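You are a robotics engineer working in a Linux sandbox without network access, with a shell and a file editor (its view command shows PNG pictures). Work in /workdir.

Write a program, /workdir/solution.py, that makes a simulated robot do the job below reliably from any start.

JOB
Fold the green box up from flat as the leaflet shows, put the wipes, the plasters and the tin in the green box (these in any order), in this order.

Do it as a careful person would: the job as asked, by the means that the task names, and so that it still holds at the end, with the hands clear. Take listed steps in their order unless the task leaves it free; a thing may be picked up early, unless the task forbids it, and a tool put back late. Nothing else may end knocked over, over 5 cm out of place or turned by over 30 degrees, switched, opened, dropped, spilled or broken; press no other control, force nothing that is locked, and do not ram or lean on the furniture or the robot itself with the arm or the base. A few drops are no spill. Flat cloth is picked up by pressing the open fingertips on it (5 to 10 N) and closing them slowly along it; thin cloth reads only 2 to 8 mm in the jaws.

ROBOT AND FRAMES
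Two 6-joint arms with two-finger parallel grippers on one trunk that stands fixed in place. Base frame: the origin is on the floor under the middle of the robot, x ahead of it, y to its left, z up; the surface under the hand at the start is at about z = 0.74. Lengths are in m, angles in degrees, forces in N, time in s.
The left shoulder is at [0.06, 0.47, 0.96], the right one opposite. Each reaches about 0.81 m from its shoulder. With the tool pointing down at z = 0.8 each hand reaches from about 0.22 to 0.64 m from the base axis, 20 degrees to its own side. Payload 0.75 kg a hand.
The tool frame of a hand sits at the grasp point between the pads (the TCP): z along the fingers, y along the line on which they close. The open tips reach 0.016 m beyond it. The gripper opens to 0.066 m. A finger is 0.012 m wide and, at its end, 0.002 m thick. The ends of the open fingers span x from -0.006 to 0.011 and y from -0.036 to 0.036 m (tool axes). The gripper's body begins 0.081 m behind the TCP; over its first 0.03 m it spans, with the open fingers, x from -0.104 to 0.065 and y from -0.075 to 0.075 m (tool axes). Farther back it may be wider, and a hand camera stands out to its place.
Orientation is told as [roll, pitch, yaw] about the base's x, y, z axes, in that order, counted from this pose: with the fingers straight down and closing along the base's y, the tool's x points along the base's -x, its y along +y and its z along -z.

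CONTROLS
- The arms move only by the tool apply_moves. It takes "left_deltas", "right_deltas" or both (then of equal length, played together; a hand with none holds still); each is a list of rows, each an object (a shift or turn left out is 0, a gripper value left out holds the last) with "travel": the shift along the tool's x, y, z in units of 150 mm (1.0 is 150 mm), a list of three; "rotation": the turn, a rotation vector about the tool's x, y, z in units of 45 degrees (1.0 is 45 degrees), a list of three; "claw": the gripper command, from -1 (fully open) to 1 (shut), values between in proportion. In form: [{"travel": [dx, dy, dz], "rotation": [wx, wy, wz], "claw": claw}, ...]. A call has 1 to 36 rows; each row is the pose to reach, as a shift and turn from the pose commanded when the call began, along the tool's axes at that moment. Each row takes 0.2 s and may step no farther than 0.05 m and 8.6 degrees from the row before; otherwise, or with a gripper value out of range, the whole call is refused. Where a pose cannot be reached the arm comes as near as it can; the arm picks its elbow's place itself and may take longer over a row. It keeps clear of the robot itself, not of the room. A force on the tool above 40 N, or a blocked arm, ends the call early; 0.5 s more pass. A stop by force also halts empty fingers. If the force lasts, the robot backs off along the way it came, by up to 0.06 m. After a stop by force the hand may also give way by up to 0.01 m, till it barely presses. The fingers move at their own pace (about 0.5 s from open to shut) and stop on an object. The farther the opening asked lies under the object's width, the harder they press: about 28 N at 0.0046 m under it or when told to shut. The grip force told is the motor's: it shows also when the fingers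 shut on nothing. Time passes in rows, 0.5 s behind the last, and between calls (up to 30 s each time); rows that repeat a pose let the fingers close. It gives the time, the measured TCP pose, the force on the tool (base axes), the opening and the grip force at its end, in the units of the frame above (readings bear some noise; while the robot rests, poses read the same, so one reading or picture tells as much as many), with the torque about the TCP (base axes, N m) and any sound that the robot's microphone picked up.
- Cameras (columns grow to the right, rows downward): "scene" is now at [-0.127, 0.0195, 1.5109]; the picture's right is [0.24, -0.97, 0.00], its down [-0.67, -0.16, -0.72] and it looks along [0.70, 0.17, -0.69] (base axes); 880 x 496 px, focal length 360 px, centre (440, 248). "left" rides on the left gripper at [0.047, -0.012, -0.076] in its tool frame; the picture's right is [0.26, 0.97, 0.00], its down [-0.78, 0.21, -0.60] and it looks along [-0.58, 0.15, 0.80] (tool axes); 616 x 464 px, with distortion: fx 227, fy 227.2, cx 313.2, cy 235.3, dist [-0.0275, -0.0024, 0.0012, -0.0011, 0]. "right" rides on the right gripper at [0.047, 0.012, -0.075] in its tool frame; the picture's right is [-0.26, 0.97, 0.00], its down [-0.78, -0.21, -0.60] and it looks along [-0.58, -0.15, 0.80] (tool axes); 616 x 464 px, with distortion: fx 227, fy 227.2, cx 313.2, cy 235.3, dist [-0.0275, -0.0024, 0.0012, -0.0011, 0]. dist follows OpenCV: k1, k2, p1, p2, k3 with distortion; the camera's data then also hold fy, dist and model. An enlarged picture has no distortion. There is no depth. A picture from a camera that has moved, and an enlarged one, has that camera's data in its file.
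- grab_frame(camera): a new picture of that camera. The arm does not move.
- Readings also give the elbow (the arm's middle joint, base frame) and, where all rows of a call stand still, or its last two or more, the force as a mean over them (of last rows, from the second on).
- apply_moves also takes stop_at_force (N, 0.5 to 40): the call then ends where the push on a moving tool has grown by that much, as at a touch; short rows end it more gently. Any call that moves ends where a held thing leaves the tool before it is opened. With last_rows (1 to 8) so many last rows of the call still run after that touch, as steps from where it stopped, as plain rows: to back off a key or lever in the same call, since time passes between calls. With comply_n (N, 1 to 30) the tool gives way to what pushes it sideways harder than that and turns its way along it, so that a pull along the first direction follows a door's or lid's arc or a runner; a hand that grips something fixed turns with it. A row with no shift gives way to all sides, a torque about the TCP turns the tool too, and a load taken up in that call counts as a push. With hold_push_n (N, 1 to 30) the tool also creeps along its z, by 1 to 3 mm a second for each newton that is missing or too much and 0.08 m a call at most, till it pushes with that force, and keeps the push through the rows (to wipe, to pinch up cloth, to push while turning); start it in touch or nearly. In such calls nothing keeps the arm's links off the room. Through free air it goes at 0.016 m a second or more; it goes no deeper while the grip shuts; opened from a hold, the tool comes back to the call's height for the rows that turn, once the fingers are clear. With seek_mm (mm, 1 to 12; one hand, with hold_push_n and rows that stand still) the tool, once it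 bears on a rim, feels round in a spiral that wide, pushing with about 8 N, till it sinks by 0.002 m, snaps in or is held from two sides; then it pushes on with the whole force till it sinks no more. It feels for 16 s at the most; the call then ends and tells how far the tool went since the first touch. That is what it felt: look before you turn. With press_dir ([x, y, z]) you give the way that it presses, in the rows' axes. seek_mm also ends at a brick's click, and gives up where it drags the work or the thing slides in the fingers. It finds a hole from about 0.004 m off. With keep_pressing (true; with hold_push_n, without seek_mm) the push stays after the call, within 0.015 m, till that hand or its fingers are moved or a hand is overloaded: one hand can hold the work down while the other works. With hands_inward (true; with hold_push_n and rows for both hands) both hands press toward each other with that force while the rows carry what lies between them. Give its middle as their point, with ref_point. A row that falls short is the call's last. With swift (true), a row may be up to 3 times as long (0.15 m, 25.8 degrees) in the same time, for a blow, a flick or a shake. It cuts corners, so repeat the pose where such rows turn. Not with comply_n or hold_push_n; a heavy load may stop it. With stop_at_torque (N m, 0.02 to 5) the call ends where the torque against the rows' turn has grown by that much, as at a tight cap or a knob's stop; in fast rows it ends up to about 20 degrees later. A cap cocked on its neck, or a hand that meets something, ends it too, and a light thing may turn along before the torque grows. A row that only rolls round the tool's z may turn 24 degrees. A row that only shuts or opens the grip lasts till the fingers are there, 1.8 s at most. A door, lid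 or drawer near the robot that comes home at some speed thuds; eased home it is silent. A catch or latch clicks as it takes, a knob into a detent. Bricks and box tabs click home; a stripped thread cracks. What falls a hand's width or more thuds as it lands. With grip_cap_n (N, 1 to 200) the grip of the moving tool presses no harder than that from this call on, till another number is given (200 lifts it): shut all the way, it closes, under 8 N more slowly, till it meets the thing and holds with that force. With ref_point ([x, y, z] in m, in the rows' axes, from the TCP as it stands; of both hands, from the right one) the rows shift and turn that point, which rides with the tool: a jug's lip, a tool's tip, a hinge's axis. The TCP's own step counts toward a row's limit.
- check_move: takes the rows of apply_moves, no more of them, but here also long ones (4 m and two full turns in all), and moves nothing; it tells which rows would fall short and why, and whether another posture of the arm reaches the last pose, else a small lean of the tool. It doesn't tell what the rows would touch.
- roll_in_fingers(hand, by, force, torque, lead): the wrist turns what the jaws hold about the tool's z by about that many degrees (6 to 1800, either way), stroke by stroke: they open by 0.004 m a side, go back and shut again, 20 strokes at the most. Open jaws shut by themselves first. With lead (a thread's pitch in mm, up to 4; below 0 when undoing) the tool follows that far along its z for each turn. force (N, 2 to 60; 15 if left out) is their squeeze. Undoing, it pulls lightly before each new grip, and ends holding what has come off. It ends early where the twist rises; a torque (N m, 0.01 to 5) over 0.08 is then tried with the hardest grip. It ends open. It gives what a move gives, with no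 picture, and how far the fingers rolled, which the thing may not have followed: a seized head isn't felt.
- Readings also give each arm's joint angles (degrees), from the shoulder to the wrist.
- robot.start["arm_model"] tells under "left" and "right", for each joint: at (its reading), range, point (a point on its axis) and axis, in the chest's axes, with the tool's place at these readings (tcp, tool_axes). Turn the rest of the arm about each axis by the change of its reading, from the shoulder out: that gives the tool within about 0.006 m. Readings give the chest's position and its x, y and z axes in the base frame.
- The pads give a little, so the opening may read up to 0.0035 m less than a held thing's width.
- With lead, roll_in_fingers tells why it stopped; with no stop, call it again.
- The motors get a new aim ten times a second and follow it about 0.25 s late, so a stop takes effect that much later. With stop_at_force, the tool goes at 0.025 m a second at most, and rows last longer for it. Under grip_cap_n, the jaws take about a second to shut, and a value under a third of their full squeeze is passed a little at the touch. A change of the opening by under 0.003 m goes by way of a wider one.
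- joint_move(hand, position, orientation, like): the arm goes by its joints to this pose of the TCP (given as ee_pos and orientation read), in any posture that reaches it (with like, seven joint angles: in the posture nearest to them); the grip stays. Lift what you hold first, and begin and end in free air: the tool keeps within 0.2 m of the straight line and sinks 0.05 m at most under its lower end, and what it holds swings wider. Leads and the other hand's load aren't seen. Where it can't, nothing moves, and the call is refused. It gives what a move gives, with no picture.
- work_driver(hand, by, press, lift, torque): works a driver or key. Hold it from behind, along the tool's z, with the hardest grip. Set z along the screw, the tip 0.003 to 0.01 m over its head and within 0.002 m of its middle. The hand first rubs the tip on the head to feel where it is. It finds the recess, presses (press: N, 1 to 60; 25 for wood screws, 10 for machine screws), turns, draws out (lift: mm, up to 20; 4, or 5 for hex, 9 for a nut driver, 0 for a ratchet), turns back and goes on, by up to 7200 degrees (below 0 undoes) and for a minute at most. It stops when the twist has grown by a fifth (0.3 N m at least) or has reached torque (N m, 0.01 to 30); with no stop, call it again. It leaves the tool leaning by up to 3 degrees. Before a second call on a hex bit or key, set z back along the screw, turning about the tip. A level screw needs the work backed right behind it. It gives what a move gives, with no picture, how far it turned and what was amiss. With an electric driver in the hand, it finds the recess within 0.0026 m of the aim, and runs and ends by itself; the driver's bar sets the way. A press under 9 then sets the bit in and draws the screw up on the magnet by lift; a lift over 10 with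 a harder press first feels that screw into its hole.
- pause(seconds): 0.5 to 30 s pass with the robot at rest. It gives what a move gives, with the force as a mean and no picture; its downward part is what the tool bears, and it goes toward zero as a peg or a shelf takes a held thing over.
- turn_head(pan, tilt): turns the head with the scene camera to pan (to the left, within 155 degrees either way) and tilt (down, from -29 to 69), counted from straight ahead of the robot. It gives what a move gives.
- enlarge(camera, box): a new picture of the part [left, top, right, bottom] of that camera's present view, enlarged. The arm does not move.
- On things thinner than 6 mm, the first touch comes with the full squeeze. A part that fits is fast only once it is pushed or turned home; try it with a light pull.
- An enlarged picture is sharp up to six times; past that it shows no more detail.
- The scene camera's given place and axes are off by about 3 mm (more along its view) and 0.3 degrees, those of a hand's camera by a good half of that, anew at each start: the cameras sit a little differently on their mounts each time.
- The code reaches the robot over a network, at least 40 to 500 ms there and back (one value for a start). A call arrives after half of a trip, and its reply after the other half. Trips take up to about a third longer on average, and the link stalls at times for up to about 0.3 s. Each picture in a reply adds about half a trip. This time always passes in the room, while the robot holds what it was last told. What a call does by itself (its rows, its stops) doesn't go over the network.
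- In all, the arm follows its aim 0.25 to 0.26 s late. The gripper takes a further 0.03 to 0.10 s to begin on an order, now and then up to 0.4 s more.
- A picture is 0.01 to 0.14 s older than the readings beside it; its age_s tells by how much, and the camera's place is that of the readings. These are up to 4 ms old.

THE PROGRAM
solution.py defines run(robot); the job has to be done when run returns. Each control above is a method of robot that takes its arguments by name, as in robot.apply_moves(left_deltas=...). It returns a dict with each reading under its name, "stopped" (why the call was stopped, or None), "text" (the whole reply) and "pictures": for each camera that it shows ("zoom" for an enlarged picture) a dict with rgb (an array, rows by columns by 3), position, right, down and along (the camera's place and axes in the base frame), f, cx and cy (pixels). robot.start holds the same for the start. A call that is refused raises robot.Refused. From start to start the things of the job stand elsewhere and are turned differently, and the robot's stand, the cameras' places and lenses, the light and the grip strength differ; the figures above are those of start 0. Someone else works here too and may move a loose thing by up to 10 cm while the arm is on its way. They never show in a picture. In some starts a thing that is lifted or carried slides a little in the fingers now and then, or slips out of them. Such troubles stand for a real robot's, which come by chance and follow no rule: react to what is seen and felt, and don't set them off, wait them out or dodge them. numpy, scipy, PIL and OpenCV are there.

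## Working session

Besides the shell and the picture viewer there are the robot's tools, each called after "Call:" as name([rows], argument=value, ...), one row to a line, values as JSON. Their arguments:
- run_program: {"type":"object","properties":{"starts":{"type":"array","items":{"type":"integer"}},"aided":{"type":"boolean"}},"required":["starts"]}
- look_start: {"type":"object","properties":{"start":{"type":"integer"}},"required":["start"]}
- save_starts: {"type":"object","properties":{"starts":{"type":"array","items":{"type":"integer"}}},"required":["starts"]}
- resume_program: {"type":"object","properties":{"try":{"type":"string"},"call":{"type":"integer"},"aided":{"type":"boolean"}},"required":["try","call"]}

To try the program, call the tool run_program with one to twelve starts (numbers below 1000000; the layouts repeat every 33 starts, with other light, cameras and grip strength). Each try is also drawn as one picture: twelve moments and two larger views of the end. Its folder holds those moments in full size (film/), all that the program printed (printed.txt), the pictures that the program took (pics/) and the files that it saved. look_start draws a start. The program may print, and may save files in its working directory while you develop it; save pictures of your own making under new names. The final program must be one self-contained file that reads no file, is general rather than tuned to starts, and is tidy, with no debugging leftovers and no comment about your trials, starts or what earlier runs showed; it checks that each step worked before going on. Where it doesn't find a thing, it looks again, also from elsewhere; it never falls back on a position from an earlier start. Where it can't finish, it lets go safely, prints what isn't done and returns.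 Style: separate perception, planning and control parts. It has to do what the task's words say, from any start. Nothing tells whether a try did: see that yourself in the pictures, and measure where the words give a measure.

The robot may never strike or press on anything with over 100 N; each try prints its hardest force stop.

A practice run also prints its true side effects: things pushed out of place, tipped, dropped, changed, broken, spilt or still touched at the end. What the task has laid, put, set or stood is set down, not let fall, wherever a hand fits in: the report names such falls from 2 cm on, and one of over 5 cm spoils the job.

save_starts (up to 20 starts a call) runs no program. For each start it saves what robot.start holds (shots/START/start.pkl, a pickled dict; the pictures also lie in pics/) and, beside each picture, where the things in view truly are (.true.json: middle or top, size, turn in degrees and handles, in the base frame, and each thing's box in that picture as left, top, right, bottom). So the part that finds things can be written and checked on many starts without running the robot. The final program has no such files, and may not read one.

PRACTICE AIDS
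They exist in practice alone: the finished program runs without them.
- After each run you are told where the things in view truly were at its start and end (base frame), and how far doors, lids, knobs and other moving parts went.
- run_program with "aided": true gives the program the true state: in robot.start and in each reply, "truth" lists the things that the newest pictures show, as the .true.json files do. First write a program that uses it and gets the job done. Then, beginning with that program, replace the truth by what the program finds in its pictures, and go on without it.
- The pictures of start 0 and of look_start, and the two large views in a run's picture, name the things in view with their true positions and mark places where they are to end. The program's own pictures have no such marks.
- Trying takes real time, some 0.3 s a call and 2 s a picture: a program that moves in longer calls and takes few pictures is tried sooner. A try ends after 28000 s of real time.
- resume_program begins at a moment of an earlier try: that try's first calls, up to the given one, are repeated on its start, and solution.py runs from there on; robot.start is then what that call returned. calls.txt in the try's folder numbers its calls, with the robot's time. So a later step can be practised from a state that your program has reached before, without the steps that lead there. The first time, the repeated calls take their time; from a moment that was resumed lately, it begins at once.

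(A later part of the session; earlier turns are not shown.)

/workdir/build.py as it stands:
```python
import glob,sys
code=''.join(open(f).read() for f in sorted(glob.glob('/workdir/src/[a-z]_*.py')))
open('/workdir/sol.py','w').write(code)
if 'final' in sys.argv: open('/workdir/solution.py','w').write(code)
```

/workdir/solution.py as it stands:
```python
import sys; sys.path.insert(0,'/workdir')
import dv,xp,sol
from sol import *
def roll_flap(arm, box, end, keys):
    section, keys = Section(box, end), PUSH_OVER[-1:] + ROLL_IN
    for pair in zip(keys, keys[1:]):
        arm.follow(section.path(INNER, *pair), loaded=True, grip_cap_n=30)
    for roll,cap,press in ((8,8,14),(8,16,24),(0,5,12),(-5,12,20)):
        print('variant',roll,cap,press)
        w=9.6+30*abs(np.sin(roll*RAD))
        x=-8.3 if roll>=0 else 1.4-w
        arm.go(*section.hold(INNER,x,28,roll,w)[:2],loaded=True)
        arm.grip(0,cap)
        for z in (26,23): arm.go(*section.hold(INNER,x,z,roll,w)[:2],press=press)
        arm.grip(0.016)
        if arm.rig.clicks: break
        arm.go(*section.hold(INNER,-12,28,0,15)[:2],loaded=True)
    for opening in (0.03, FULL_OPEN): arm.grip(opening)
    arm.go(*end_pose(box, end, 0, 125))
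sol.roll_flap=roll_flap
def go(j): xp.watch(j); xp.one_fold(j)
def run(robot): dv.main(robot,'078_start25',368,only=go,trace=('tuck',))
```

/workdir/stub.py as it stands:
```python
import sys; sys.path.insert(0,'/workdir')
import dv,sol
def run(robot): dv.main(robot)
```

```bash
cd /workdir; cat src/h_job.py
```

```text
# ---------------------------------------------------------------------------------------------
# JOB
# ---------------------------------------------------------------------------------------------

HEAD_VIEWS = ((10, 55), (-15, 60), (35, 55))
CALIBRATION_VIEWS = ((0, 0), (22, 55), (-22, -55), (0, 20))
SHIFTS = np.array([(0, 0, 0), (20, 0, 0), (-20, 0, 0), (0, 14, 0), (0, -14, 0)]) * MM
SURE, UNSURE, FOUND = 0.25, 0.6, 0.7
UPRIGHT, LEANING_OUT, LEANING_IN = 89, 87, 90.6
PINCH_ROLLS = (-2.0, -1.4, -2.6)
ATTEMPTS = {"pinch": 10, "raise": 5, "tuck": 6}


class Unfinished(Exception):
    """The job cannot be carried on."""


class Job:
    def __init__(self, robot):
        self.rig = Rig(robot)
        self.left, self.right = self.rig.arms["left"], self.rig.arms["right"]
        self.planner, self.calibrated, self.attempts, self.clicks = None, set(), Counter(), Counter()
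        self.outside, self.inside, self.packed = {}, {}, set()

    @property
    def box(self):
        return self.rig.belief.box

    @property
    def latched(self):
        """The ends whose two tabs have clicked, or which have been pressed home as often as makes sense."""
        return [end for end in "LR" if self.clicks[end] >= 2 or self.attempts[f"press {end}"] >= 3]

    def travel(self, arm, p, R, opening=None, floor=TRAVEL_Z, **options):
        """Takes a hand to a pose through free air, by way of its parking place if need be."""
        here, axes = arm.goal
        if np.linalg.norm(p - here) < 0.03 and np.linalg.norm(rotvec(axes.T @ R)) < 20:
            return arm.go(p, R, opening, **options)
        if here[2] < floor - 0.005:
            arm.rise(floor - here[2])
        high = p + Z * max(0, floor - p[2])
        path = arm.swing_path(high, R, floor)
        if self.planner and not self.planner.is_clear(arm.hand, [arm.wanted] + path):
            arm.swing(arm.swing_path(PARK[arm.hand][0], arm.goal[1], floor), opening, **options)
            path = arm.swing_path(high, R, floor)
        arm.swing(path + ([arm.joints(q, R) for q in np.linspace(high, p, 9)] if high[2] > p[2] else []), opening, **options)

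    def park(self, arm):
        if np.linalg.norm(arm.goal[0] - PARK[arm.hand][0]) > 0.03:
            arm.swing(arm.swing_path(*PARK[arm.hand], min(TRAVEL_Z, arm.goal[0][2])))
            arm.command(*arm.aim)

    def let_go(self):
        """Puts back what a hand carries, opens the jaws a little and lifts both hands clear."""
        for arm in self.rig.arms.values():
            try:
                if arm.holding:
                    self.travel(arm, *at_height(arm.origin, CARRY_Z), floor=CARRY_Z)
                    set_down(arm, arm.origin)
            except Interrupted:
                arm.take_over()
            arm.load = None
            try:
                if arm.width < 0.025:
                    arm.grip(0.03)
                elif arm.told("grip_force") > 3:
                    arm.grip(min(arm.width + 0.01, FULL_OPEN))
                if arm.goal[0][2] < TRAVEL_Z:
                    arm.back_off(0.03, loaded=True)
                    arm.grip(FULL_OPEN)
                    arm.rise(max(TRAVEL_Z - arm.goal[0][2], 0))
                    arm.rise(0.02)
            except Interrupted:
                arm.take_over()

    def survey(self):
        """Parks the hands, finds the blank and maps the table."""
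        for arm in self.rig.arms.values():
            arm.take_over(PARK[arm.hand])
            self.park(arm)
        ahead = Box(np.r_[0.35, 0.0, 0, np.zeros(len(HINGES))])
        for pan, tilt in HEAD_VIEWS:
            self.rig.call("turn_head", pan=pan, tilt=tilt)
            spot = search_box(ahead, self.rig.picture("scene"), np.arange(-90, 90, 4), 0.6)
            belief = self.rig.belief.copy()
            belief.assume(np.arange(15), ahead.moved(spot).state, [0.01, 0.01, 3] + [1] * len(HINGES))
            sighting = sight_box(belief, [self.rig.close_up(belief.box.p, 100)])
            if sighting.doubt < UNSURE:
                self.rig.belief = sighting.belief
                self.planner = Planner(self.rig, TableMap(self.rig.overview, self.box))
                return
        raise Unfinished("the flat box was not found")

    def pictures(self, point, arms):
        return [self.rig.close_up(point + Z * 0.03)] + [self.rig.picture(arm.hand) for arm in arms]

    def sight(self, prior, pics, changed=(), reaches=(16, 10, 6, 4, 3)):
        """Fits a belief to the pictures; what is latched is known, an end that has not clicked may have sprung out."""
        prior = prior.copy()
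        prior.loosen(BOX, [0.0005, 0.0005, 0.2] + [0.3] * len(HINGES))
        for end in self.latched:
            prior.expect(0.5, **locked_angles(end))
        if len(self.latched) == 2:
            prior.expect(1.2, F=87, B=87)
        for pic in pics[1:]:
            prior.loosen(ARM[pic.source], ARM_DRIFT)
        priors, changed = [prior], [part for part in changed if part[0] not in self.latched]
        for end in "LR":
            if end in changed and is_locked(prior.box, end):
                curled = prior.box.folded(**curled_angles(end))
                priors.append(prior.copy())
                priors[-1].expect(6, **curled_angles(end) | sprung_back(curled))
        return max((sight_box(prior, pics, changed, reaches) for prior in priors), key=lambda sighting: sighting.score)

    def observe(self, arms, changed=()):
        """Updates the belief from where the hands are; tells whether the box showed well enough for that."""
        sighting = self.sight(self.rig.belief, self.pictures(self.box.p, arms), changed)
        unmoved = np.abs((sighting.box.state - self.box.state)[:3] / [0.003, 0.003, 1.5]).max() < 1
        if seen := sighting.doubt < (UNSURE if unmoved else SURE):
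            self.rig.belief = sighting.belief
        return seen

    def look(self, arms, changed=()):
        if not self.observe(arms, changed):
            self.look_again(changed)

    def look_again(self, changed=()):
        """Takes the hands out of the way and searches for the box, from one view after another."""
        self.let_go()
        self.park(self.right)
        self.expect_change(**sprung_back(self.box))
        for attempt, (pan, tilt) in enumerate(HEAD_VIEWS):
            self.park(self.left)
            self.rig.call("turn_head", pan=pan, tilt=tilt)
            found = self.box.moved(search_box(self.box, self.rig.picture("scene"), np.arange(-60, 61, 3), 0.6))
            pics = self.pictures(found.p, [])
            if view := self.planner.view_pose("left", found.p):
                self.travel(self.left, *view, FULL_OPEN)
                pics.append(self.rig.picture("left"))
            sightings = []
            for shift in SHIFTS:
                prior = self.rig.belief.copy()
                prior.assume(np.arange(3), [*found.point("base", shift)[:2], found.yaw], [0.01, 0.01, 3])
                sightings.append(self.sight(prior, pics, ALL_PARTS if attempt else changed))
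                if sightings[-1].doubt < SURE / 2:
                    break
            best = max(sightings, key=lambda sighting: sighting.score)
            if best.doubt < (SURE, 0.4, UNSURE)[attempt]:
                self.rig.belief = best.belief
                return
        raise Unfinished("the box cannot be made out")

    def calibrate(self, arm):
        """Looks at the box from several sides, which shows how the arm's readings err."""
        if arm.hand in self.calibrated:
            return
        self.count(f"calibrating the {arm.hand} arm", 3)
        self.park(arm.partner)
        seen = 0
        for roll, spin in CALIBRATION_VIEWS:
            view = self.planner.view_pose(arm.hand, self.box.p, roll, spin)
            if view:
                self.travel(arm, *view, FULL_OPEN)
                reaches = (40, 40, 25, 12, 8, 4, 3)[2 * (seen > 1):]
                sighting = self.sight(self.rig.belief, self.pictures(self.box.p, [arm]), reaches=reaches)
                if sighting.doubt < SURE:
                    self.rig.belief, seen = sighting.belief, seen + 1
        if seen < 2:
            raise Interrupted(f"the {arm.hand} camera does not show the box")
        self.calibrated.add(arm.hand)

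    def get_ready(self, ways):
        """Brings the hands to where their ways begin and makes sure that the box is still in place."""
        before, arms = self.box, [self.rig.arms[way.hand] for way in ways]
        for arm in arms:
            self.calibrate(arm)
        if self.right not in arms:
            self.park(self.right)
        for arm, way in zip(arms, ways):
            self.travel(arm, *way.start(before))
        self.look(arms)
        at_start = all(np.linalg.norm(arm.goal[0] - way.start(self.box)[0]) < 0.015 for arm, way in zip(arms, ways))
        return at_start and abs(self.box.yaw - before.yaw) < 5

    def expect_change(self, spot=None, **angles):
        belief = self.rig.belief
        belief.assume(np.arange(3), self.box.state[:3] if spot is None else spot, [0.01, 0.01, 5])
        belief.loosen(slice(3, 15), [2] * len(HINGES))
        belief.expect(6, **angles)

    def move_box(self, way, path):
        if not self.get_ready([way]):
            return
        path = path + np.outer(np.linspace(1, 0, len(path)), self.box.state[:3] - path[0])
        (slide_box if "wall" in way.options else drag_box)(self.left, self.box, path, **way.options)
        self.expect_change(path[-1])
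        self.look([self.left])

    def fold(self, step, way):
        if self.get_ready([way]):
            options = dict(way.options)
            if step.kind == "pinch":
                options["roll"] = PINCH_ROLLS[(self.attempts[step.name] - 1) % 3] if self.box.angle[step.part] < 8 else 0
            FOLDS[step.kind](self.left, self.box, step.part, **options)
            self.expect_change(**step.result)
            self.look([self.left], [step.part])

    def walls_held(self, end, **angles):
        """With this end's flap held up, looks at the box; returns the long walls' angles, or None if they do not show."""
        self.expect_change(**angles, **{end + "o": 88}, **dict.fromkeys(EARS, 90))
        if not self.observe([self.left, self.right], ("F", "B", other(end))):
            return None
        walls = [self.box.angle[wall] for wall in "FB"]
        if self.box.angle[end + "o"] < 70 or min(walls) < 77:
            raise Interrupted("the walls have not come up")
        return walls

    def square_up(self, end, lean, along):
        """Draws both long walls upright by the far ears: leaning either way, they keep the flap from going home."""
        for target in (UPRIGHT - 3, UPRIGHT, UPRIGHT, UPRIGHT):
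            draw_walls_up(self.right, self.box, other(end), lean, along, target)
            walls = self.walls_held(end, F=target + 1, B=target + 1)
            if not walls or LEANING_OUT < min(walls) and max(walls) < LEANING_IN:
                return

    def tuck(self, step, ways):
        """Locks one end with the left hand while the right hand holds the other end."""
        if not self.get_ready(ways):
            return
        end, held, curled = step.part, other(step.part), is_curled(self.box, step.part)
        if is_locked(self.box, held):
            hold_end(self.right, self.box, held, **ways[1].options)
            lift_flap(self.left, self.box, end)
            self.walls_held(end)
        else:
            along = hold_ears(self.right, self.box, held, **ways[1].options)
            lift_flap(self.left, self.box, end)
            self.square_up(end, along=along, **ways[1].options)
        if not curled:
            push_flap_over(self.left, self.box, end)
        roll_flap(self.left, self.box, end, ROLL_CURLED if curled else ROLL_IN)
        self.right.back_off(0.07, loaded=True)
        self.right.command(*self.right.aim)
        self.expect_change(**step.result, **{held + "F": 85, held + "B": 85})
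        self.look([self.left, self.right], [end, held])

    def count(self, name, limit):
        self.attempts[name] += 1
        if self.attempts[name] > limit:
            raise Unfinished(f"gave up on: {name}")

    def make_room(self, steps, margin):
        """Moves the box if the steps have too little margin where it is and more elsewhere; tells whether it did."""
        move = f"move the box to {steps[0].name}"
        if margin >= ENOUGH or self.attempts[move] >= 6:
            return False
        way, path, better = self.planner.relocation(self.box, steps)
        if better < margin + 0.006 or len(path) < 2:
            return False
        self.attempts[move] += 1
        self.move_box(way, path)
        return True

    def next_fold(self, groups):
        """Does one of the folds that are due, or moves the box to where it can be done."""
        rated = [(step, *self.planner.best_ways(step, self.box)) for step in groups[0]]
        step, ways, margin = max(rated, key=lambda option: option[2])
        if self.make_room([later for group in groups for later in group], margin):
            return
        if margin < -0.005:
            raise Unfinished(f"no place found to {step.name}")
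        self.count(step.name, ATTEMPTS.get(step.kind, 5))
        clicks, before = self.rig.clicks, self.box
        try:
            self.tuck(step, ways) if step.kind == "tuck" else self.fold(step, ways[0])
        except Interrupted as reason:
            print(f"Interrupted ({step.name}):", reason)
            self.attempts[f"{step.name} in vain"] += isinstance(reason, OutOfReach)
            self.look_again(step.touches)
        finally:
            self.clicks[step.part] += self.rig.clicks - clicks
        self.attempts[f"{step.name} in vain"] += not step.has_advanced(before, self.box)
        if self.attempts[f"{step.name} in vain"] >= 2:
            self.planner.setbacks.append((step.name, self.box.state[:3]))
            del self.attempts[f"{step.name} in vain"]

    def fold_box(self):
        while groups := folds_to_do(self.box, self.latched):
            try:
                self.calibrate(self.left)
                self.next_fold(groups)
            except Interrupted as reason:
                print("Interrupted:", reason)
                self.look_again()

    @property
    def things(self):
        """The goods where they were last seen; those inside the box move with it."""
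        return self.outside | {name: thing.carried(ORIGIN, frame_of(self.box)) for name, thing in self.inside.items()}

    def note(self, thing):
        self.forget(thing.name)
        if self.box.room_inside(thing.p) > 0:
            self.inside[thing.name] = thing.carried(frame_of(self.box), ORIGIN)
        else:
            self.outside[thing.name] = thing

    def forget(self, name):
        self.outside.pop(name, None)
        self.inside.pop(name, None)

    def searching_pictures(self, last):
        """Pictures of the table: as things stand, then with the hands aside, then from the hands' own cameras."""
        yield self.rig.picture("scene")
        for arm in self.rig.arms.values():
            self.park(arm)
        for pan, tilt in HEAD_VIEWS[::-1]:
            self.rig.call("turn_head", pan=pan, tilt=tilt)
            yield self.rig.picture("scene")
        for place in [self.box.p] + ([last.p] if last else []):
            for arm in self.rig.arms.values():
                if view := self.planner.view_pose(arm.hand, place):
                    self.travel(arm, *view, FULL_OPEN)
                    yield self.rig.picture(arm.hand)
                    self.park(arm)

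    def find(self, name):
        """Searches for one of the goods, in one picture after another."""
        for pic in self.searching_pictures(self.things.get(name)):
            for place in likely_places(name, pic):
                thing, sureness = sight_thing(name, place, self.rig.close_up(place, 45) if pic.source == "scene" else pic, self.box)
                if sureness > FOUND:
                    return self.note(thing)
        self.forget(name)
        raise Unfinished(f"the {name} cannot be found")

    def check(self, thing, spread, arm, scene=True):
        """Fits a thing to the hand's view of it, else to the scene camera's; None if it is not there."""
        for camera in (arm.hand, "scene")[:1 + scene]:
            pic = self.rig.close_up(thing.p, 45) if camera == "scene" else self.rig.picture(camera)
            seen, sureness = fit_thing(thing, spread, [Patches(thing.name, pic)], self.box)
            if sureness > FOUND:
                return seen
        return None

    def packing(self, name):
        thing, others = self.things[name], [thing for thing in self.things.values() if thing.name != name]
        slot = free_slot(thing, [local for local in self.inside.values() if local.name != name])
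        return Packing(thing, self.planner.grasps(thing, [self.box, *others]), slot)

    def transfer(self, step, way):
        """Carries one of the goods to its slot, and looks before taking it and before setting it down."""
        arm, thing, (grasp, release) = self.rig.arms[way.hand], step.thing, way.options.values()
        self.calibrate(arm)
        self.park(arm.partner)
        self.travel(arm, *grasp.hover(thing, TRAVEL_Z), grasp.opening)
        for height in (TRAVEL_Z, thing.top + grasp.dip + 0.025):
            arm.go(*grasp.hover(thing, height))
            seen = self.check(thing, AT_REST, arm)
            if not seen or np.linalg.norm(seen.p - thing.p) > 0.015:
                return arm.go(*grasp.hover(thing, TRAVEL_Z))
            thing = seen.placed(seen.p, thing.R) if thing.round else seen
        pick_up(arm, thing, grasp)
        self.travel(arm, *at_height(way.start(self.box), CARRY_Z), floor=CARRY_Z)
        if not arm.holding:
            raise Interrupted(f"{thing.name}: slipped out")
        if not self.observe([arm]):
            raise Interrupted("the box is not where it was")
        slot = step.slot.carried(ORIGIN, frame_of(self.box))
        pose = release.pose(slot)
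        held = slot.carried(pose, arm.pose)
        seen = self.check(held, IN_HAND, arm, scene=False) or held
        set_down(arm, (pose[0] + held.p - seen.p, pose[1]))
        self.expect_change()
        self.look([arm])
        seen = self.check(slot, ANYHOW, arm)
        if seen and lies_in(self.box, seen):
            self.note(seen)
            self.packed.add(thing.name)

    def next_transfer(self, name):
        """Puts one of the goods into the box, or moves the box to where that and what follows can be done."""
        self.find(name)
        step = self.packing(name)
        if not step.ways(self.box)[0]:
            if lies_in(self.box, step.thing):
                return self.packed.add(name)
            raise Unfinished(f"no way found to take the {name}")
        later = [self.packing(other) for other in self.outside if other != name]
        steps = [step] + [other for other in later if other.ways(self.box)[0]]
        ways, margins = zip(*(self.planner.best_ways(other, self.box, WANTED) for other in steps))
        first = not self.inside and not self.attempts[f"move the box to {step.name}"]
        if self.make_room(steps, min(margins) if first else margins[0]):
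            return
        if margins[0] < -0.005:
            raise Unfinished(f"no place found to {step.name}")
        self.transfer(step, ways[0][0])

    def pack(self, name):
        while name not in self.packed:
            self.count(f"packing the {name}", 10)
            try:
                self.next_transfer(name)
            except Interrupted as reason:
                print(f"Interrupted (pack the {name}):", reason)
                self.look_again()

    def find_goods(self):
        """With the hands aside, looks where the box and the goods are, and which of them no longer lie in it."""
        for arm in self.rig.arms.values():
            self.park(arm)
        self.look([])
        for name in GOODS:
            try:
                self.find(name)
            except Unfinished as reason:
                print("Not seen:", reason)
        self.packed = {name for name in self.packed if name in self.inside}

    def pack_goods(self):
        self.find_goods()
        for _ in range(2):
            for name in GOODS:
                try:
                    self.pack(name)
                except Unfinished as reason:
                    print("Left for now:", reason)
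            self.find_goods()
            if len(self.packed) == len(GOODS):
                break

    def report(self):
        folds = [step.name for group in folds_to_do(self.box, self.latched) for step in group] if self.planner else ["all"]
        missing = [f"folding the box ({', '.join(folds)})"] if folds else []
        missing += [f"end {end} of the box was not heard to lock" for end in self.latched if self.clicks[end] < 2]
        missing += [f"putting the {name} in" for name in GOODS if name not in self.packed]
        print("Not done: " + "; ".join(missing) if missing else "Done: the box is folded and holds all three goods.")

    def run(self):
        try:
            self.survey()
            self.fold_box()
            self.pack_goods()
        except (Unfinished, Interrupted) as reason:
            print("Stopped:", reason)
            self.let_go()
        self.report()


def run(robot):
    Job(robot).run()
```

```bash
cd /workdir; python3 build.py; cp stub.py solution.py; cat src/g_ctl.py
```

```text
# ---------------------------------------------------------------------------------------------
# CONTROL
# ---------------------------------------------------------------------------------------------

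PARK = {"left": (np.array([0.27, 0.50, 1.06]), R_DOWN), "right": (np.array([0.30, -0.45, 1.05]), R_DOWN)}
PINCH_PRESS, EAR_PRESS, GOODS_GRIP, CARRY_Z = 28, 18, 22, TABLE_Z + 0.095
COMPLIANCE = np.array([0.8, 0.12, 0.15, 0.9, 0.3, 5.5])  # degrees per newton metre


class Interrupted(Exception):
    """A motion ended early or could not be made."""


class OutOfReach(Interrupted):
    """The arm cannot take up a pose."""


class SagModel:
    """Learns how far the soft joints rest from their aims: an offset, a load term and friction."""

    def __init__(self, hand):
        self.hand, self.slack = hand, np.zeros(6)
        self.weights = np.r_[np.zeros(6), 0, 0.13, 0.14, 0.45, 0.3, 0, np.ones(6)]
        self.C = np.diag(np.r_[[0.15] * 6, 0, 0.03, 0.05, 0.2, 0.2, 0, [0.25] * 6] ** 2)

    def loads(self, q):
        """Gravity torques, friction bands and the fingertips' Jacobian (millimetres and degrees)."""
        p, R, axes, points = chain(self.hand, q)
        masses = ((points[1:3].mean(0), 0.8, 1), (points[2:4].mean(0), 0.9, 2), (p - 0.125 * R[:, 2], 1.0, 5))
        torque = sum(9.8 * mass * (np.cross(centre - points, -Z) * axes).sum(1) * (np.arange(6) <= last)
                     for centre, mass, last in masses)
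        band = np.array([0.13, 0.13 + 0.08 * abs(torque[1]), 0.4, 0.2, 0.22, 0.17])
        return torque, band, np.r_[np.cross(axes, p + R @ TIP - points).T * RAD / MM, axes.T]

    def aim(self, q, push):
        """The aim that brings the joints to q; push tells which way each of them is moving."""
        torque, band, _ = self.loads(q)
        offset, load, friction = self.weights.reshape(3, 6)
        return q - offset - load * torque + friction * band * push

    def advance(self, before, after):
        self.slack = np.clip(self.slack + (after - before) / self.loads(after)[1], -1, 1)

    def learn(self, aim, p, R, within=15):
        """Takes in where the hand has come to rest; tells whether that is near where it was expected."""
        torque, band, J = self.loads(aim)
        p0, R0 = chain(self.hand, aim)[:2]
        H = np.c_[J, J * torque, -J * band * self.slack]
        miss = np.r_[(p + R @ TIP - p0 - R0 @ TIP) / MM, rotvec(R @ R0.T)] - H @ self.weights
        if np.linalg.norm(miss[:3]) > within:
            return False
        self.C[:6, :6] += np.diag([0.06, 0.05, 0.05, 0.06, 0.06, 0.06]) ** 2
        K = self.C @ H.T @ np.linalg.inv(H @ self.C @ H.T + np.diag([0.7, 0.7, 0.8, 0.4, 0.4, 0.4]) ** 2)
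        self.weights, self.C = self.weights + K @ miss, self.C - K @ H @ self.C
        return True


class Arm:
    """Moves one hand through true poses; a waypoint is (position, axes) with or without an opening."""

    def __init__(self, rig, hand):
        self.rig, self.hand, self.sag = rig, hand, SagModel(hand)
        self.wanted = self.aim = None
        self.push, self.opening = np.zeros(6), FULL_OPEN
        self.pressing, self.trim, self.idle_force = 0, np.zeros(3), np.zeros(3)
        self.load = self.origin = None

    def told(self, name):
        return self.rig.readings[f"{self.hand}_{name}"]

    @property
    def partner(self):
        return next(arm for arm in self.rig.arms.values() if arm is not self)

    @property
    def reading(self):
        return np.array(self.told("ee_pos")), rpy(*self.told("orientation")), np.delete(self.told("joint angles"), 2)

    @property
    def width(self):
        return self.told("gripper_width")

    @property
    def holding(self):
        return self.load is not None and abs(self.width - self.load.size[1]) < 0.008

    def true_pose(self, reading):
        p, R = self.rig.belief.true_tool(self.hand, reading)[:2]
        return p + R @ TIP, R

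    @property
    def pose(self):
        return self.true_pose(self.reading)

    @property
    def goal(self):
        return self.true_pose((*chain(self.hand, self.wanted)[:2], self.wanted))

    def joints(self, p, R):
        q, spare = self.rig.belief.as_read(self.hand, p - R @ TIP, R)[:2]
        if spare < 0.001 or (q < JOINT_LOW - [0, 0, 0, 0, 4, 0]).any() or (q > JOINT_HIGH).any():
            raise OutOfReach("out of reach")
        return q

    def rest_here(self):
        self.aim, self.pressing = self.reading[:2], 0
        self.wanted = posture(self.hand, *self.aim)[0]

    def command(self, p, R):
        """Sets the commanded pose outright, with the elbow up; tells whether the arm went there."""
        angles = Rotation.from_matrix(R @ R_DOWN.T).as_euler("xyz", degrees=True)
        like = np.insert(posture(self.hand, p, R)[0], 2, 0)
        try:
            stopped = self.rig.call("joint_move", hand=self.hand, position=list(p), orientation=list(angles),
                                    like=list(like))["stopped"]
        except Interrupted:
            stopped = True
        self.aim = p, R
        if stopped:
            self.rest_here()
        return not stopped

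    def take_over(self, pose=None):
        """Starts afresh from a known commanded pose: the present one, unless another is given."""
        if self.command(*(pose or self.reading[:2])):
            self.wanted, self.pressing = posture(self.hand, *self.aim)[0], 0

    def follow(self, way, step=0.025, loaded=False, press=0, **options):
        """Goes along straight pieces, with the jaws whichever way round is nearer.

        loaded: the hand touches something; press: it pushes straight down with this force all the way.
        """
        rows, (p0, R0) = [], self.goal
        for p, R, *opening in way:
            R = R if R[:, 1] @ R0[:, 1] > 0 else R @ HALF_TURN
            w = rotvec(R0.T @ R)
            count = int(max(1, np.ceil(np.linalg.norm(p - p0) / step), np.ceil(np.linalg.norm(w) / 6)))
            rows += [(self.joints(p0 + (p - p0) * t, R0 @ turn(w * t)), opening[0] if opening else None)
                     for t in np.arange(1, count + 1) / count]
            p0, R0 = p, R
        self.play(rows, loaded or press > 0, press, options)

    def go(self, *waypoint, **options):
        self.follow([waypoint], **options)

    def rise(self, height, **options):
        p, R = self.goal
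        self.go(p + Z * height, R, **options)

    def back_off(self, distance, **options):
        self.go(*above(self.goal, distance), **options)

    def swing_path(self, p, R, floor):
        """Joint angles on the way to a pose: all joints turn evenly, but the fingertips stay above the floor."""
        last, path = self.joints(p, R), []
        for q in np.linspace(self.wanted, last, 2 + int(np.abs(last - self.wanted).max() / 2))[1:]:
            place, axes = self.true_pose((*chain(self.hand, q)[:2], q))
            path.append(self.joints(place + Z * (floor - place[2]), axes) if place[2] < floor - MM else q)
        return path

    def swing(self, path, opening=None, step=0.035, loaded=False):
        rows, (p0, R0) = [], chain(self.hand, self.wanted)[:2]
        for q, following in zip(path, path[1:]):
            p, R = chain(self.hand, following)[:2]
            if np.linalg.norm(p - p0) > step or np.linalg.norm(rotvec(R0.T @ R)) > 7:
                rows.append((q, opening))
                p0, R0 = chain(self.hand, q)[:2]
        self.play(rows + [(path[-1], opening)], loaded, 0, {})

    def settle(self):
        for _ in range(2):
            if np.linalg.norm(self.pose[0] - self.goal[0]) > MM:
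                self.go(*self.goal)

    def bear(self, force, sideways=True):
        """Presses straight down where the hand stands, and trims the push by what the motors feel."""
        if force != self.pressing:
            self.go(*self.goal, press=force)
        for _ in range(3):
            excess = self.told("wrist_force") - self.idle_force - Z * force
            excess[:2] *= sideways
            if np.linalg.norm(excess[:2]) > 3 or excess[2] < -2.5 or min(excess[2], -self.trim[2]) > 5:
                self.trim = np.clip(self.trim + excess * [0.5, 0.5, 0.8], -16, [16, 16, 0])
                self.go(*self.goal, press=force)

    def play(self, rows, loaded, press, options):
        last = self.wanted if press else posture(self.hand, *self.reading[:2])[0]
        before, aims = posture(self.hand, *self.aim)[0], []
        if np.abs(np.diff([self.wanted] + [q for q, _ in rows], axis=0)).max() > 90:
            raise OutOfReach("the wrist would have to wind round")
        self.trim = self.trim * (press > 0)
        rising = np.arange(self.pressing + 7, press + 7, 7).clip(max=press)
        for force, q, opening in [(force, last, None) for force in rising] + [(press, *row) for row in rows]:
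            effort = (self.trim - Z * force) @ self.sag.loads(q)[2][:3] * MM / RAD
            self.push, last = np.clip(self.push + (q - last) / 0.1, -1, 1), q
            if force:
                self.push = np.where(np.abs(effort) > 0.1 * force, np.sign(effort), self.push)
            if opening is not None and (abs(opening - self.opening) > 0.0031 or opening in (0, FULL_OPEN)):
                self.opening = opening
            aim = self.sag.aim(q, self.push) + COMPLIANCE * effort
            aims += [(between, self.opening) for between in short_steps(self.hand, before, aim)]
            before, self.pressing = aim, force
        for _ in range(len(aims) // 36 + 10):
            aims = aims and self.send(aims[:36], options) + aims[36:]
        if aims:
            self.rest_here()
            raise Interrupted("the motion is stopped again and again")
        self.wanted = last
        if not loaded:
            if not self.sag.learn(aim, *self.reading[:2]) and self.command(*self.aim):
                self.sag.learn(aim, *self.reading[:2], 40 if self.pose[0][2] > CARRY_Z else 15)
            self.idle_force = np.array(self.told("wrist_force"))

    def send(self, aims, options):
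        """Plays up to 36 aims; returns those that are left where card has slid out of the jaws on the way."""
        (p0, R0), rows, before = self.aim, [], posture(self.hand, *self.aim)[0]
        for q, opening in aims:
            p, R = chain(self.hand, q)[:2]
            rows.append({"travel": list(R0.T @ (p - p0) / 0.15), "rotation": list(rotvec(R0.T @ R) / 45),
                         "claw": claw(opening)})
            self.sag.advance(before, q)
            before = q
        reply = self.rig.call("apply_moves", **{self.hand + "_deltas": rows}, **options)
        self.aim = p, R
        if reply["stopped"]:
            row = re.search(r"row (\d+).*left the tool", reply["stopped"])
            if not row or self.load and not self.holding:
                for arm in (self, self.partner):
                    arm.rest_here()
                raise Interrupted(reply["stopped"])
            self.partner.hold_on()
            self.aim = self.reading[:2]
            (q, opening), *later = aims[min(int(row.group(1)), len(aims)) - 1:]
            return [(between, opening) for between in short_steps(self.hand, posture(self.hand, *self.aim)[0], q)] + later
        if any("reach" in key for key in reply):
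            self.take_over()
            raise OutOfReach("a pose was not reached")
        return []

    def grip(self, opening, force=200):
        """Opens or shuts the jaws with the arm at rest; returns their width."""
        self.opening = opening
        if self.rig.call("apply_moves", **{self.hand + "_deltas": [{"claw": claw(opening)}]}, grip_cap_n=force)["stopped"]:
            self.aim = self.reading[:2]
            self.partner.hold_on()
        return self.width

    def hold_on(self):
        """A stop leaves both hands aiming where they stand; this takes up a press again."""
        self.aim = self.reading[:2]
        if self.pressing:
            self.go(*self.goal, press=self.pressing)


def short_steps(hand, start, end):
    """Joint angles from start to end, so close together that each makes one row."""
    (p0, R0), (p1, R1) = chain(hand, start)[:2], chain(hand, end)[:2]
    count = 1 + int(max(np.linalg.norm(p1 - p0) / 0.047, np.linalg.norm(rotvec(R0.T @ R1)) / 8.2))
    return np.linspace(start, end, count + 1)[1:]


def claw(opening):
    return float(np.clip(1 - 2 * opening / FULL_OPEN, -1, 1))


class Rig:
    """The robot with its latest readings, its two arms and the belief about where things are."""

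    def __init__(self, robot):
        self.robot, self.readings, self.belief = robot, robot.start, Belief()
        self.arms = {hand: Arm(self, hand) for hand in SHOULDER}
        self.clicks, self.overview = 0, None

    def call(self, name, **arguments):
        try:
            reply = getattr(self.robot, name)(**arguments)
        except self.robot.Refused as refusal:
            raise Interrupted(f"{name} was refused: {refusal}") from None
        if "left_ee_pos" in reply:
            self.readings = reply
        self.clicks += str(reply.get("heard")).count("click")
        return reply

    def picture(self, camera):
        data = self.call("grab_frame", camera=camera)["pictures"][camera]
        pic = Picture(data, camera, self.arms[camera].reading if camera in self.arms else None)
        self.belief.locate(pic)
        if camera == "scene":
            self.overview = pic
        return pic

    def close_up(self, point, half=80):
        """An enlarged picture from the scene camera around a point."""
        rows, columns = self.overview.colour.shape[:2]
        halves = np.array([half * columns / rows, half])
        middle = np.clip(self.overview.project(point), halves, [columns, rows] - halves)
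        frame = [int(value) for value in np.r_[middle - halves, middle + halves]]
        pic = Picture(self.call("enlarge", camera="scene", box=frame)["pictures"]["zoom"], "scene")
        self.belief.locate(pic)
        return pic


def keep_jaws(way):
    return [waypoint[:2] for waypoint in way]


def jaws_late(way):
    """The jaws answer sooner than the arm, so each opening is ordered one row later."""
    return [way[0][:2]] + [(*pose[:2], earlier[2]) for pose, earlier in zip(way[1:] + way[-1:], way)]


def take_card(arm, pose, opening, force=200):
    """Comes down over an upright panel and shuts the jaws on it."""
    arm.go(*above(pose, 0.05), opening)
    arm.go(*pose)
    arm.settle()
    if not 0.0007 < arm.grip(0, force) < 0.008:
        raise Interrupted("no card between the fingers")


def pinch_wall(arm, box, wall, roll):
    """Pinches a lying wall between its crease and its edge, and rolls the hand so that the edge comes up."""
    section = Section(box, wall)

    def hold(height, angle, width=66):
        return section.hold(INNER, -4.5, height, angle, width)

    arm.follow([hold(40, roll), hold(6, roll)])
    arm.settle()
    arm.go(*hold(1.4, roll), loaded=True)
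    arm.bear(18)
    arm.bear(18 + np.clip(PINCH_PRESS - arm.told("wrist_force")[2], 0, 11))
    width = arm.grip(0, 12) / MM
    if width > 15:
        for last, easing in ((20, 0), (44, 6)):
            arm.follow(keep_jaws(hold(1.4, angle, width - 1) for angle in np.linspace(roll, last, 7)[1:]),
                       press=arm.pressing - easing)
            roll = last
    arm.follow([hold(4, roll, width)[:2], hold(8, roll), hold(8, roll)], loaded=True)
    arm.follow([hold(25, roll / 2), hold(70, 0)])


def raise_wall(arm, box, wall):
    """With one fingertip on the base, shuts the jaws under a slanting wall so that it stands up."""
    section, z = Section(box, wall), 1.4
    arm.follow([section.hold(INNER, -8, height, 0, 66) for height in (40, 6)])
    arm.settle()
    arm.go(*section.hold(INNER, -8, z, 1, 66), loaded=True)
    arm.bear(16)
    arm.follow(section.path(INNER, (-8, z, 1, 66), (-8, z, 5, 30), (-8, z, 30, 8)), press=16, grip_cap_n=12)
    arm.follow(section.path(INNER, (-8, z, 30, 8), (-8, 4, 30, 8), (-8, 7, 0, 48)), loaded=True)
    arm.rise(0.085)


def bend_wall(arm, box, wall):
    """Bends a wall far inward, so that it springs back to nearly upright."""
    take_card(arm, bend_pose(box, wall, box.angle[wall]), 0.036, 12)
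    for start, stop in ((box.angle[wall], 128), (128, WALL_BEND), (WALL_BEND, 91)):
        arm.follow([bend_pose(box, wall, angle) for angle in np.linspace(start, stop, 12)[1:]], loaded=True)
    arm.grip(0.04)
    arm.back_off(0.06)


def fold_ear(arm, box, ear):
    """Turns an ear far inward by rolling the wrist, and lets it go where it rests."""
    take_card(arm, ear_pose(box, ear, box.angle[ear]), 0.024)
    for start, stop in ((box.angle[ear], EAR_BEND), (EAR_BEND, 84)):
        angles = np.linspace(start, stop, 2 + int(abs(stop - start) / 5.8))[1:]
        arm.follow([ear_pose(box, ear, angle) for angle in angles], loaded=True)
    arm.grip(0.024)
    arm.rise(0.08)


def tip_box(arm, box, end, wall):
    """Stands the box on one end and lays it back, so that the table creases that end's flap."""
    take_card(arm, tip_pose(box, end, wall, 0), 0.03)
    arc = [tip_pose(box, end, wall, angle) for angle in np.linspace(0, TIPPING, 22)]
    try:
        arm.follow(arc[1:], loaded=True)
    finally:
        reached = np.argmin([np.linalg.norm(p - arm.goal[0]) for p, _ in arc])
        arm.follow(arc[reached::-1], loaded=True)
    arm.grip(0.03)
    arm.back_off(0.09)


def slide_box(arm, box, path, wall):
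    """Slides the box along the path by one of its walls."""
    take_card(arm, wall_grasp(box, wall, height=36), 0.03)
    arm.follow([wall_grasp(box.moved(spot), wall, height=36) for spot in path[1:]], loaded=True, step=0.012)
    arm.grip(0.03)
    arm.back_off(0.08)


def drag_box(arm, box, path, x):
    """Drags the lying card along the path under both fingertips."""
    arm.go(*above(press_pose(box, x), 0.005), FULL_OPEN)
    arm.settle()
    arm.go(*press_pose(box, x), loaded=True)
    for first in range(1, len(path), 2):
        arm.bear(14, sideways=False)
        arm.follow([press_pose(box.moved(spot), x) for spot in path[first:first + 2]], press=14, step=0.008)
    arm.go(arm.pose[0] + Z * 0.01, arm.goal[1], loaded=True)
    arm.rise(0.07)


def hold_ears(arm, box, end, lean):
    """Lands on the sloping tops of two ears and swings them in over the base, pressing harder as they go.

    Returns how far along the ears the fingertips stand.
    """
    along = next((u for u in range(42, 52) if ear_hold(box, end, lean, u)[2] < FULL_OPEN - MM), 52)
    p, R, width = ear_hold(box, end, lean, along)
    arm.go(p + Z * 0.008, R, min(width, FULL_OPEN))
    arm.settle()
    arm.go(p, R, loaded=True)
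    ears = [end + wall for wall in "FB"]
    for angles, force in zip(np.linspace([box.angle[ear] for ear in ears], [93, 93], 5), (5, 7, 9, 11, 12)):
        p, R, width = ear_hold(box.folded(**dict(zip(ears, angles))), end, lean, along)
        arm.go(p - Section(box, end).outward * force * MM / 6, R, min(width, FULL_OPEN), press=force)
    arm.bear(EAR_PRESS - 6, sideways=False)
    return along


def draw_walls_up(arm, box, end, lean, along, target):
    """Closes or opens the fingers that stand on the ears, which turns both long walls to the target angle."""
    def hold(front, back):
        return ear_hold(box.folded(F=front, B=back, **{end + "F": 90, end + "B": 90}), end, lean, along)

    start = np.array([box.angle["F"], box.angle["B"]])
    (p, R), opening, (p0, R0, width0) = arm.goal, arm.opening, hold(*start)
    count = max(1, int(abs(hold(target, target)[2] - width0) / 0.004))
    arm.bear(EAR_PRESS, sideways=False)
    for angles in np.linspace(start, [target, target], count + 1)[1:]:
        p1, R1, width1 = hold(*angles)
        arm.go(p + p1 - p0, R1 @ R0.T @ R, opening + width1 - width0, press=EAR_PRESS)
        arm.bear(EAR_PRESS, sideways=False)


def hold_end(arm, box, end, lean):
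    """Holds the box down by the top of a locked end."""
    arm.go(*anchor_pose(box, end, lean, -3.5, 68), 0.05)
    arm.settle()
    arm.go(*anchor_pose(box, end, lean, -3.5, 59), loaded=True)
    arm.bear(12)


def lift_flap(arm, box, end):
    """Stands a creased end flap upright with the back of the inner finger, a curled one with the outer finger."""
    section, keys = Section(box, end), lift_keys(box, end)
    arm.follow([section.hold(INNER, *key) for key in keys[:2]])
    arm.follow(section.path(INNER, *keys[1:]), loaded=True)


def push_flap_over(arm, box, end):
    """Bends an upright flap over the ears, and brings the outer finger up against the outer wall."""
    section = Section(box, end)
    arm.follow(section.path(INNER, *PUSH_OVER[:3]), loaded=True)
    arm.follow(jaws_late(section.path(INNER, *PUSH_OVER[2:])), loaded=True)


def roll_flap(arm, box, end, keys):
    """Turns the inner wall down between the fingers and strokes the tabs into their slots."""
    section, keys = Section(box, end), PUSH_OVER[-1:] + keys
    for pair in zip(keys, keys[1:]):
        arm.follow(section.path(INNER, *pair), loaded=True, grip_cap_n=30)
    if arm.opening > 0.0117:
        arm.grip(0.0085)
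    for z in (17, 13):
        arm.go(*end_pose(box, end, 0, z), loaded=True)
    for opening in (0.016, 0.03, FULL_OPEN):
        arm.grip(opening)
    arm.go(*end_pose(box, end, 0, 125))


def press_end(arm, box, end):
    """Presses on the top of a rolled-in end with shut fingers, at one place after another, till both tabs click."""
    clicks = arm.rig.clicks
    arm.grip(0, 10)
    for y in (0, 32, -32):
        arm.follow([end_pose(box, end, y, z) for z in (72, 65)])
        arm.settle()
        arm.go(*end_pose(box, end, y, 60), loaded=True)
        arm.bear(20)
        arm.go(*end_pose(box, end, y, 72))
        if arm.rig.clicks >= clicks + 2:
            break
    arm.go(*end_pose(box, end, 0, 125), FULL_OPEN)


def pick_up(arm, thing, grasp):
    """Comes down round one of the goods, shuts the jaws on it and lifts it over the box's rim."""
    pose = grasp.pose(thing)
    arm.go(*grasp.hover(thing, thing.top + grasp.dip + 0.008))
    arm.settle()
    arm.go(*pose, step=0.01)
    arm.grip(0, GOODS_GRIP)
    arm.load, arm.origin = thing, pose
    if not arm.holding:
        raise Interrupted(f"{thing.name}: not between the fingers")
    arm.follow([at_height(pose, pose[0][2] + 0.012), grasp.hover(thing, CARRY_Z)], step=0.012)


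def set_down(arm, pose):
    """Lowers the load till it stands, opens the jaws just enough and rises."""
    arm.go(*at_height(pose, CARRY_Z))
    arm.settle()
    arm.go(pose[0] + Z * 0.03, pose[1], step=0.012)
    arm.settle()
    arm.follow([(pose[0] + Z * 0.006, pose[1]), (pose[0] - Z * 0.002, pose[1])], loaded=True, step=0.008)
    if not arm.holding:
        raise Interrupted(f"{arm.load.name}: slipped out")
    arm.grip(arm.load.size[1] + RELEASE)
    arm.load = None
    arm.follow([(pose[0] + Z * 0.025, pose[1]), at_height(pose, TRAVEL_Z)], step=0.012)


FOLDS = {"pinch": pinch_wall, "raise": raise_wall, "bend": bend_wall, "ear": fold_ear, "tip": tip_box, "press": press_end}
```

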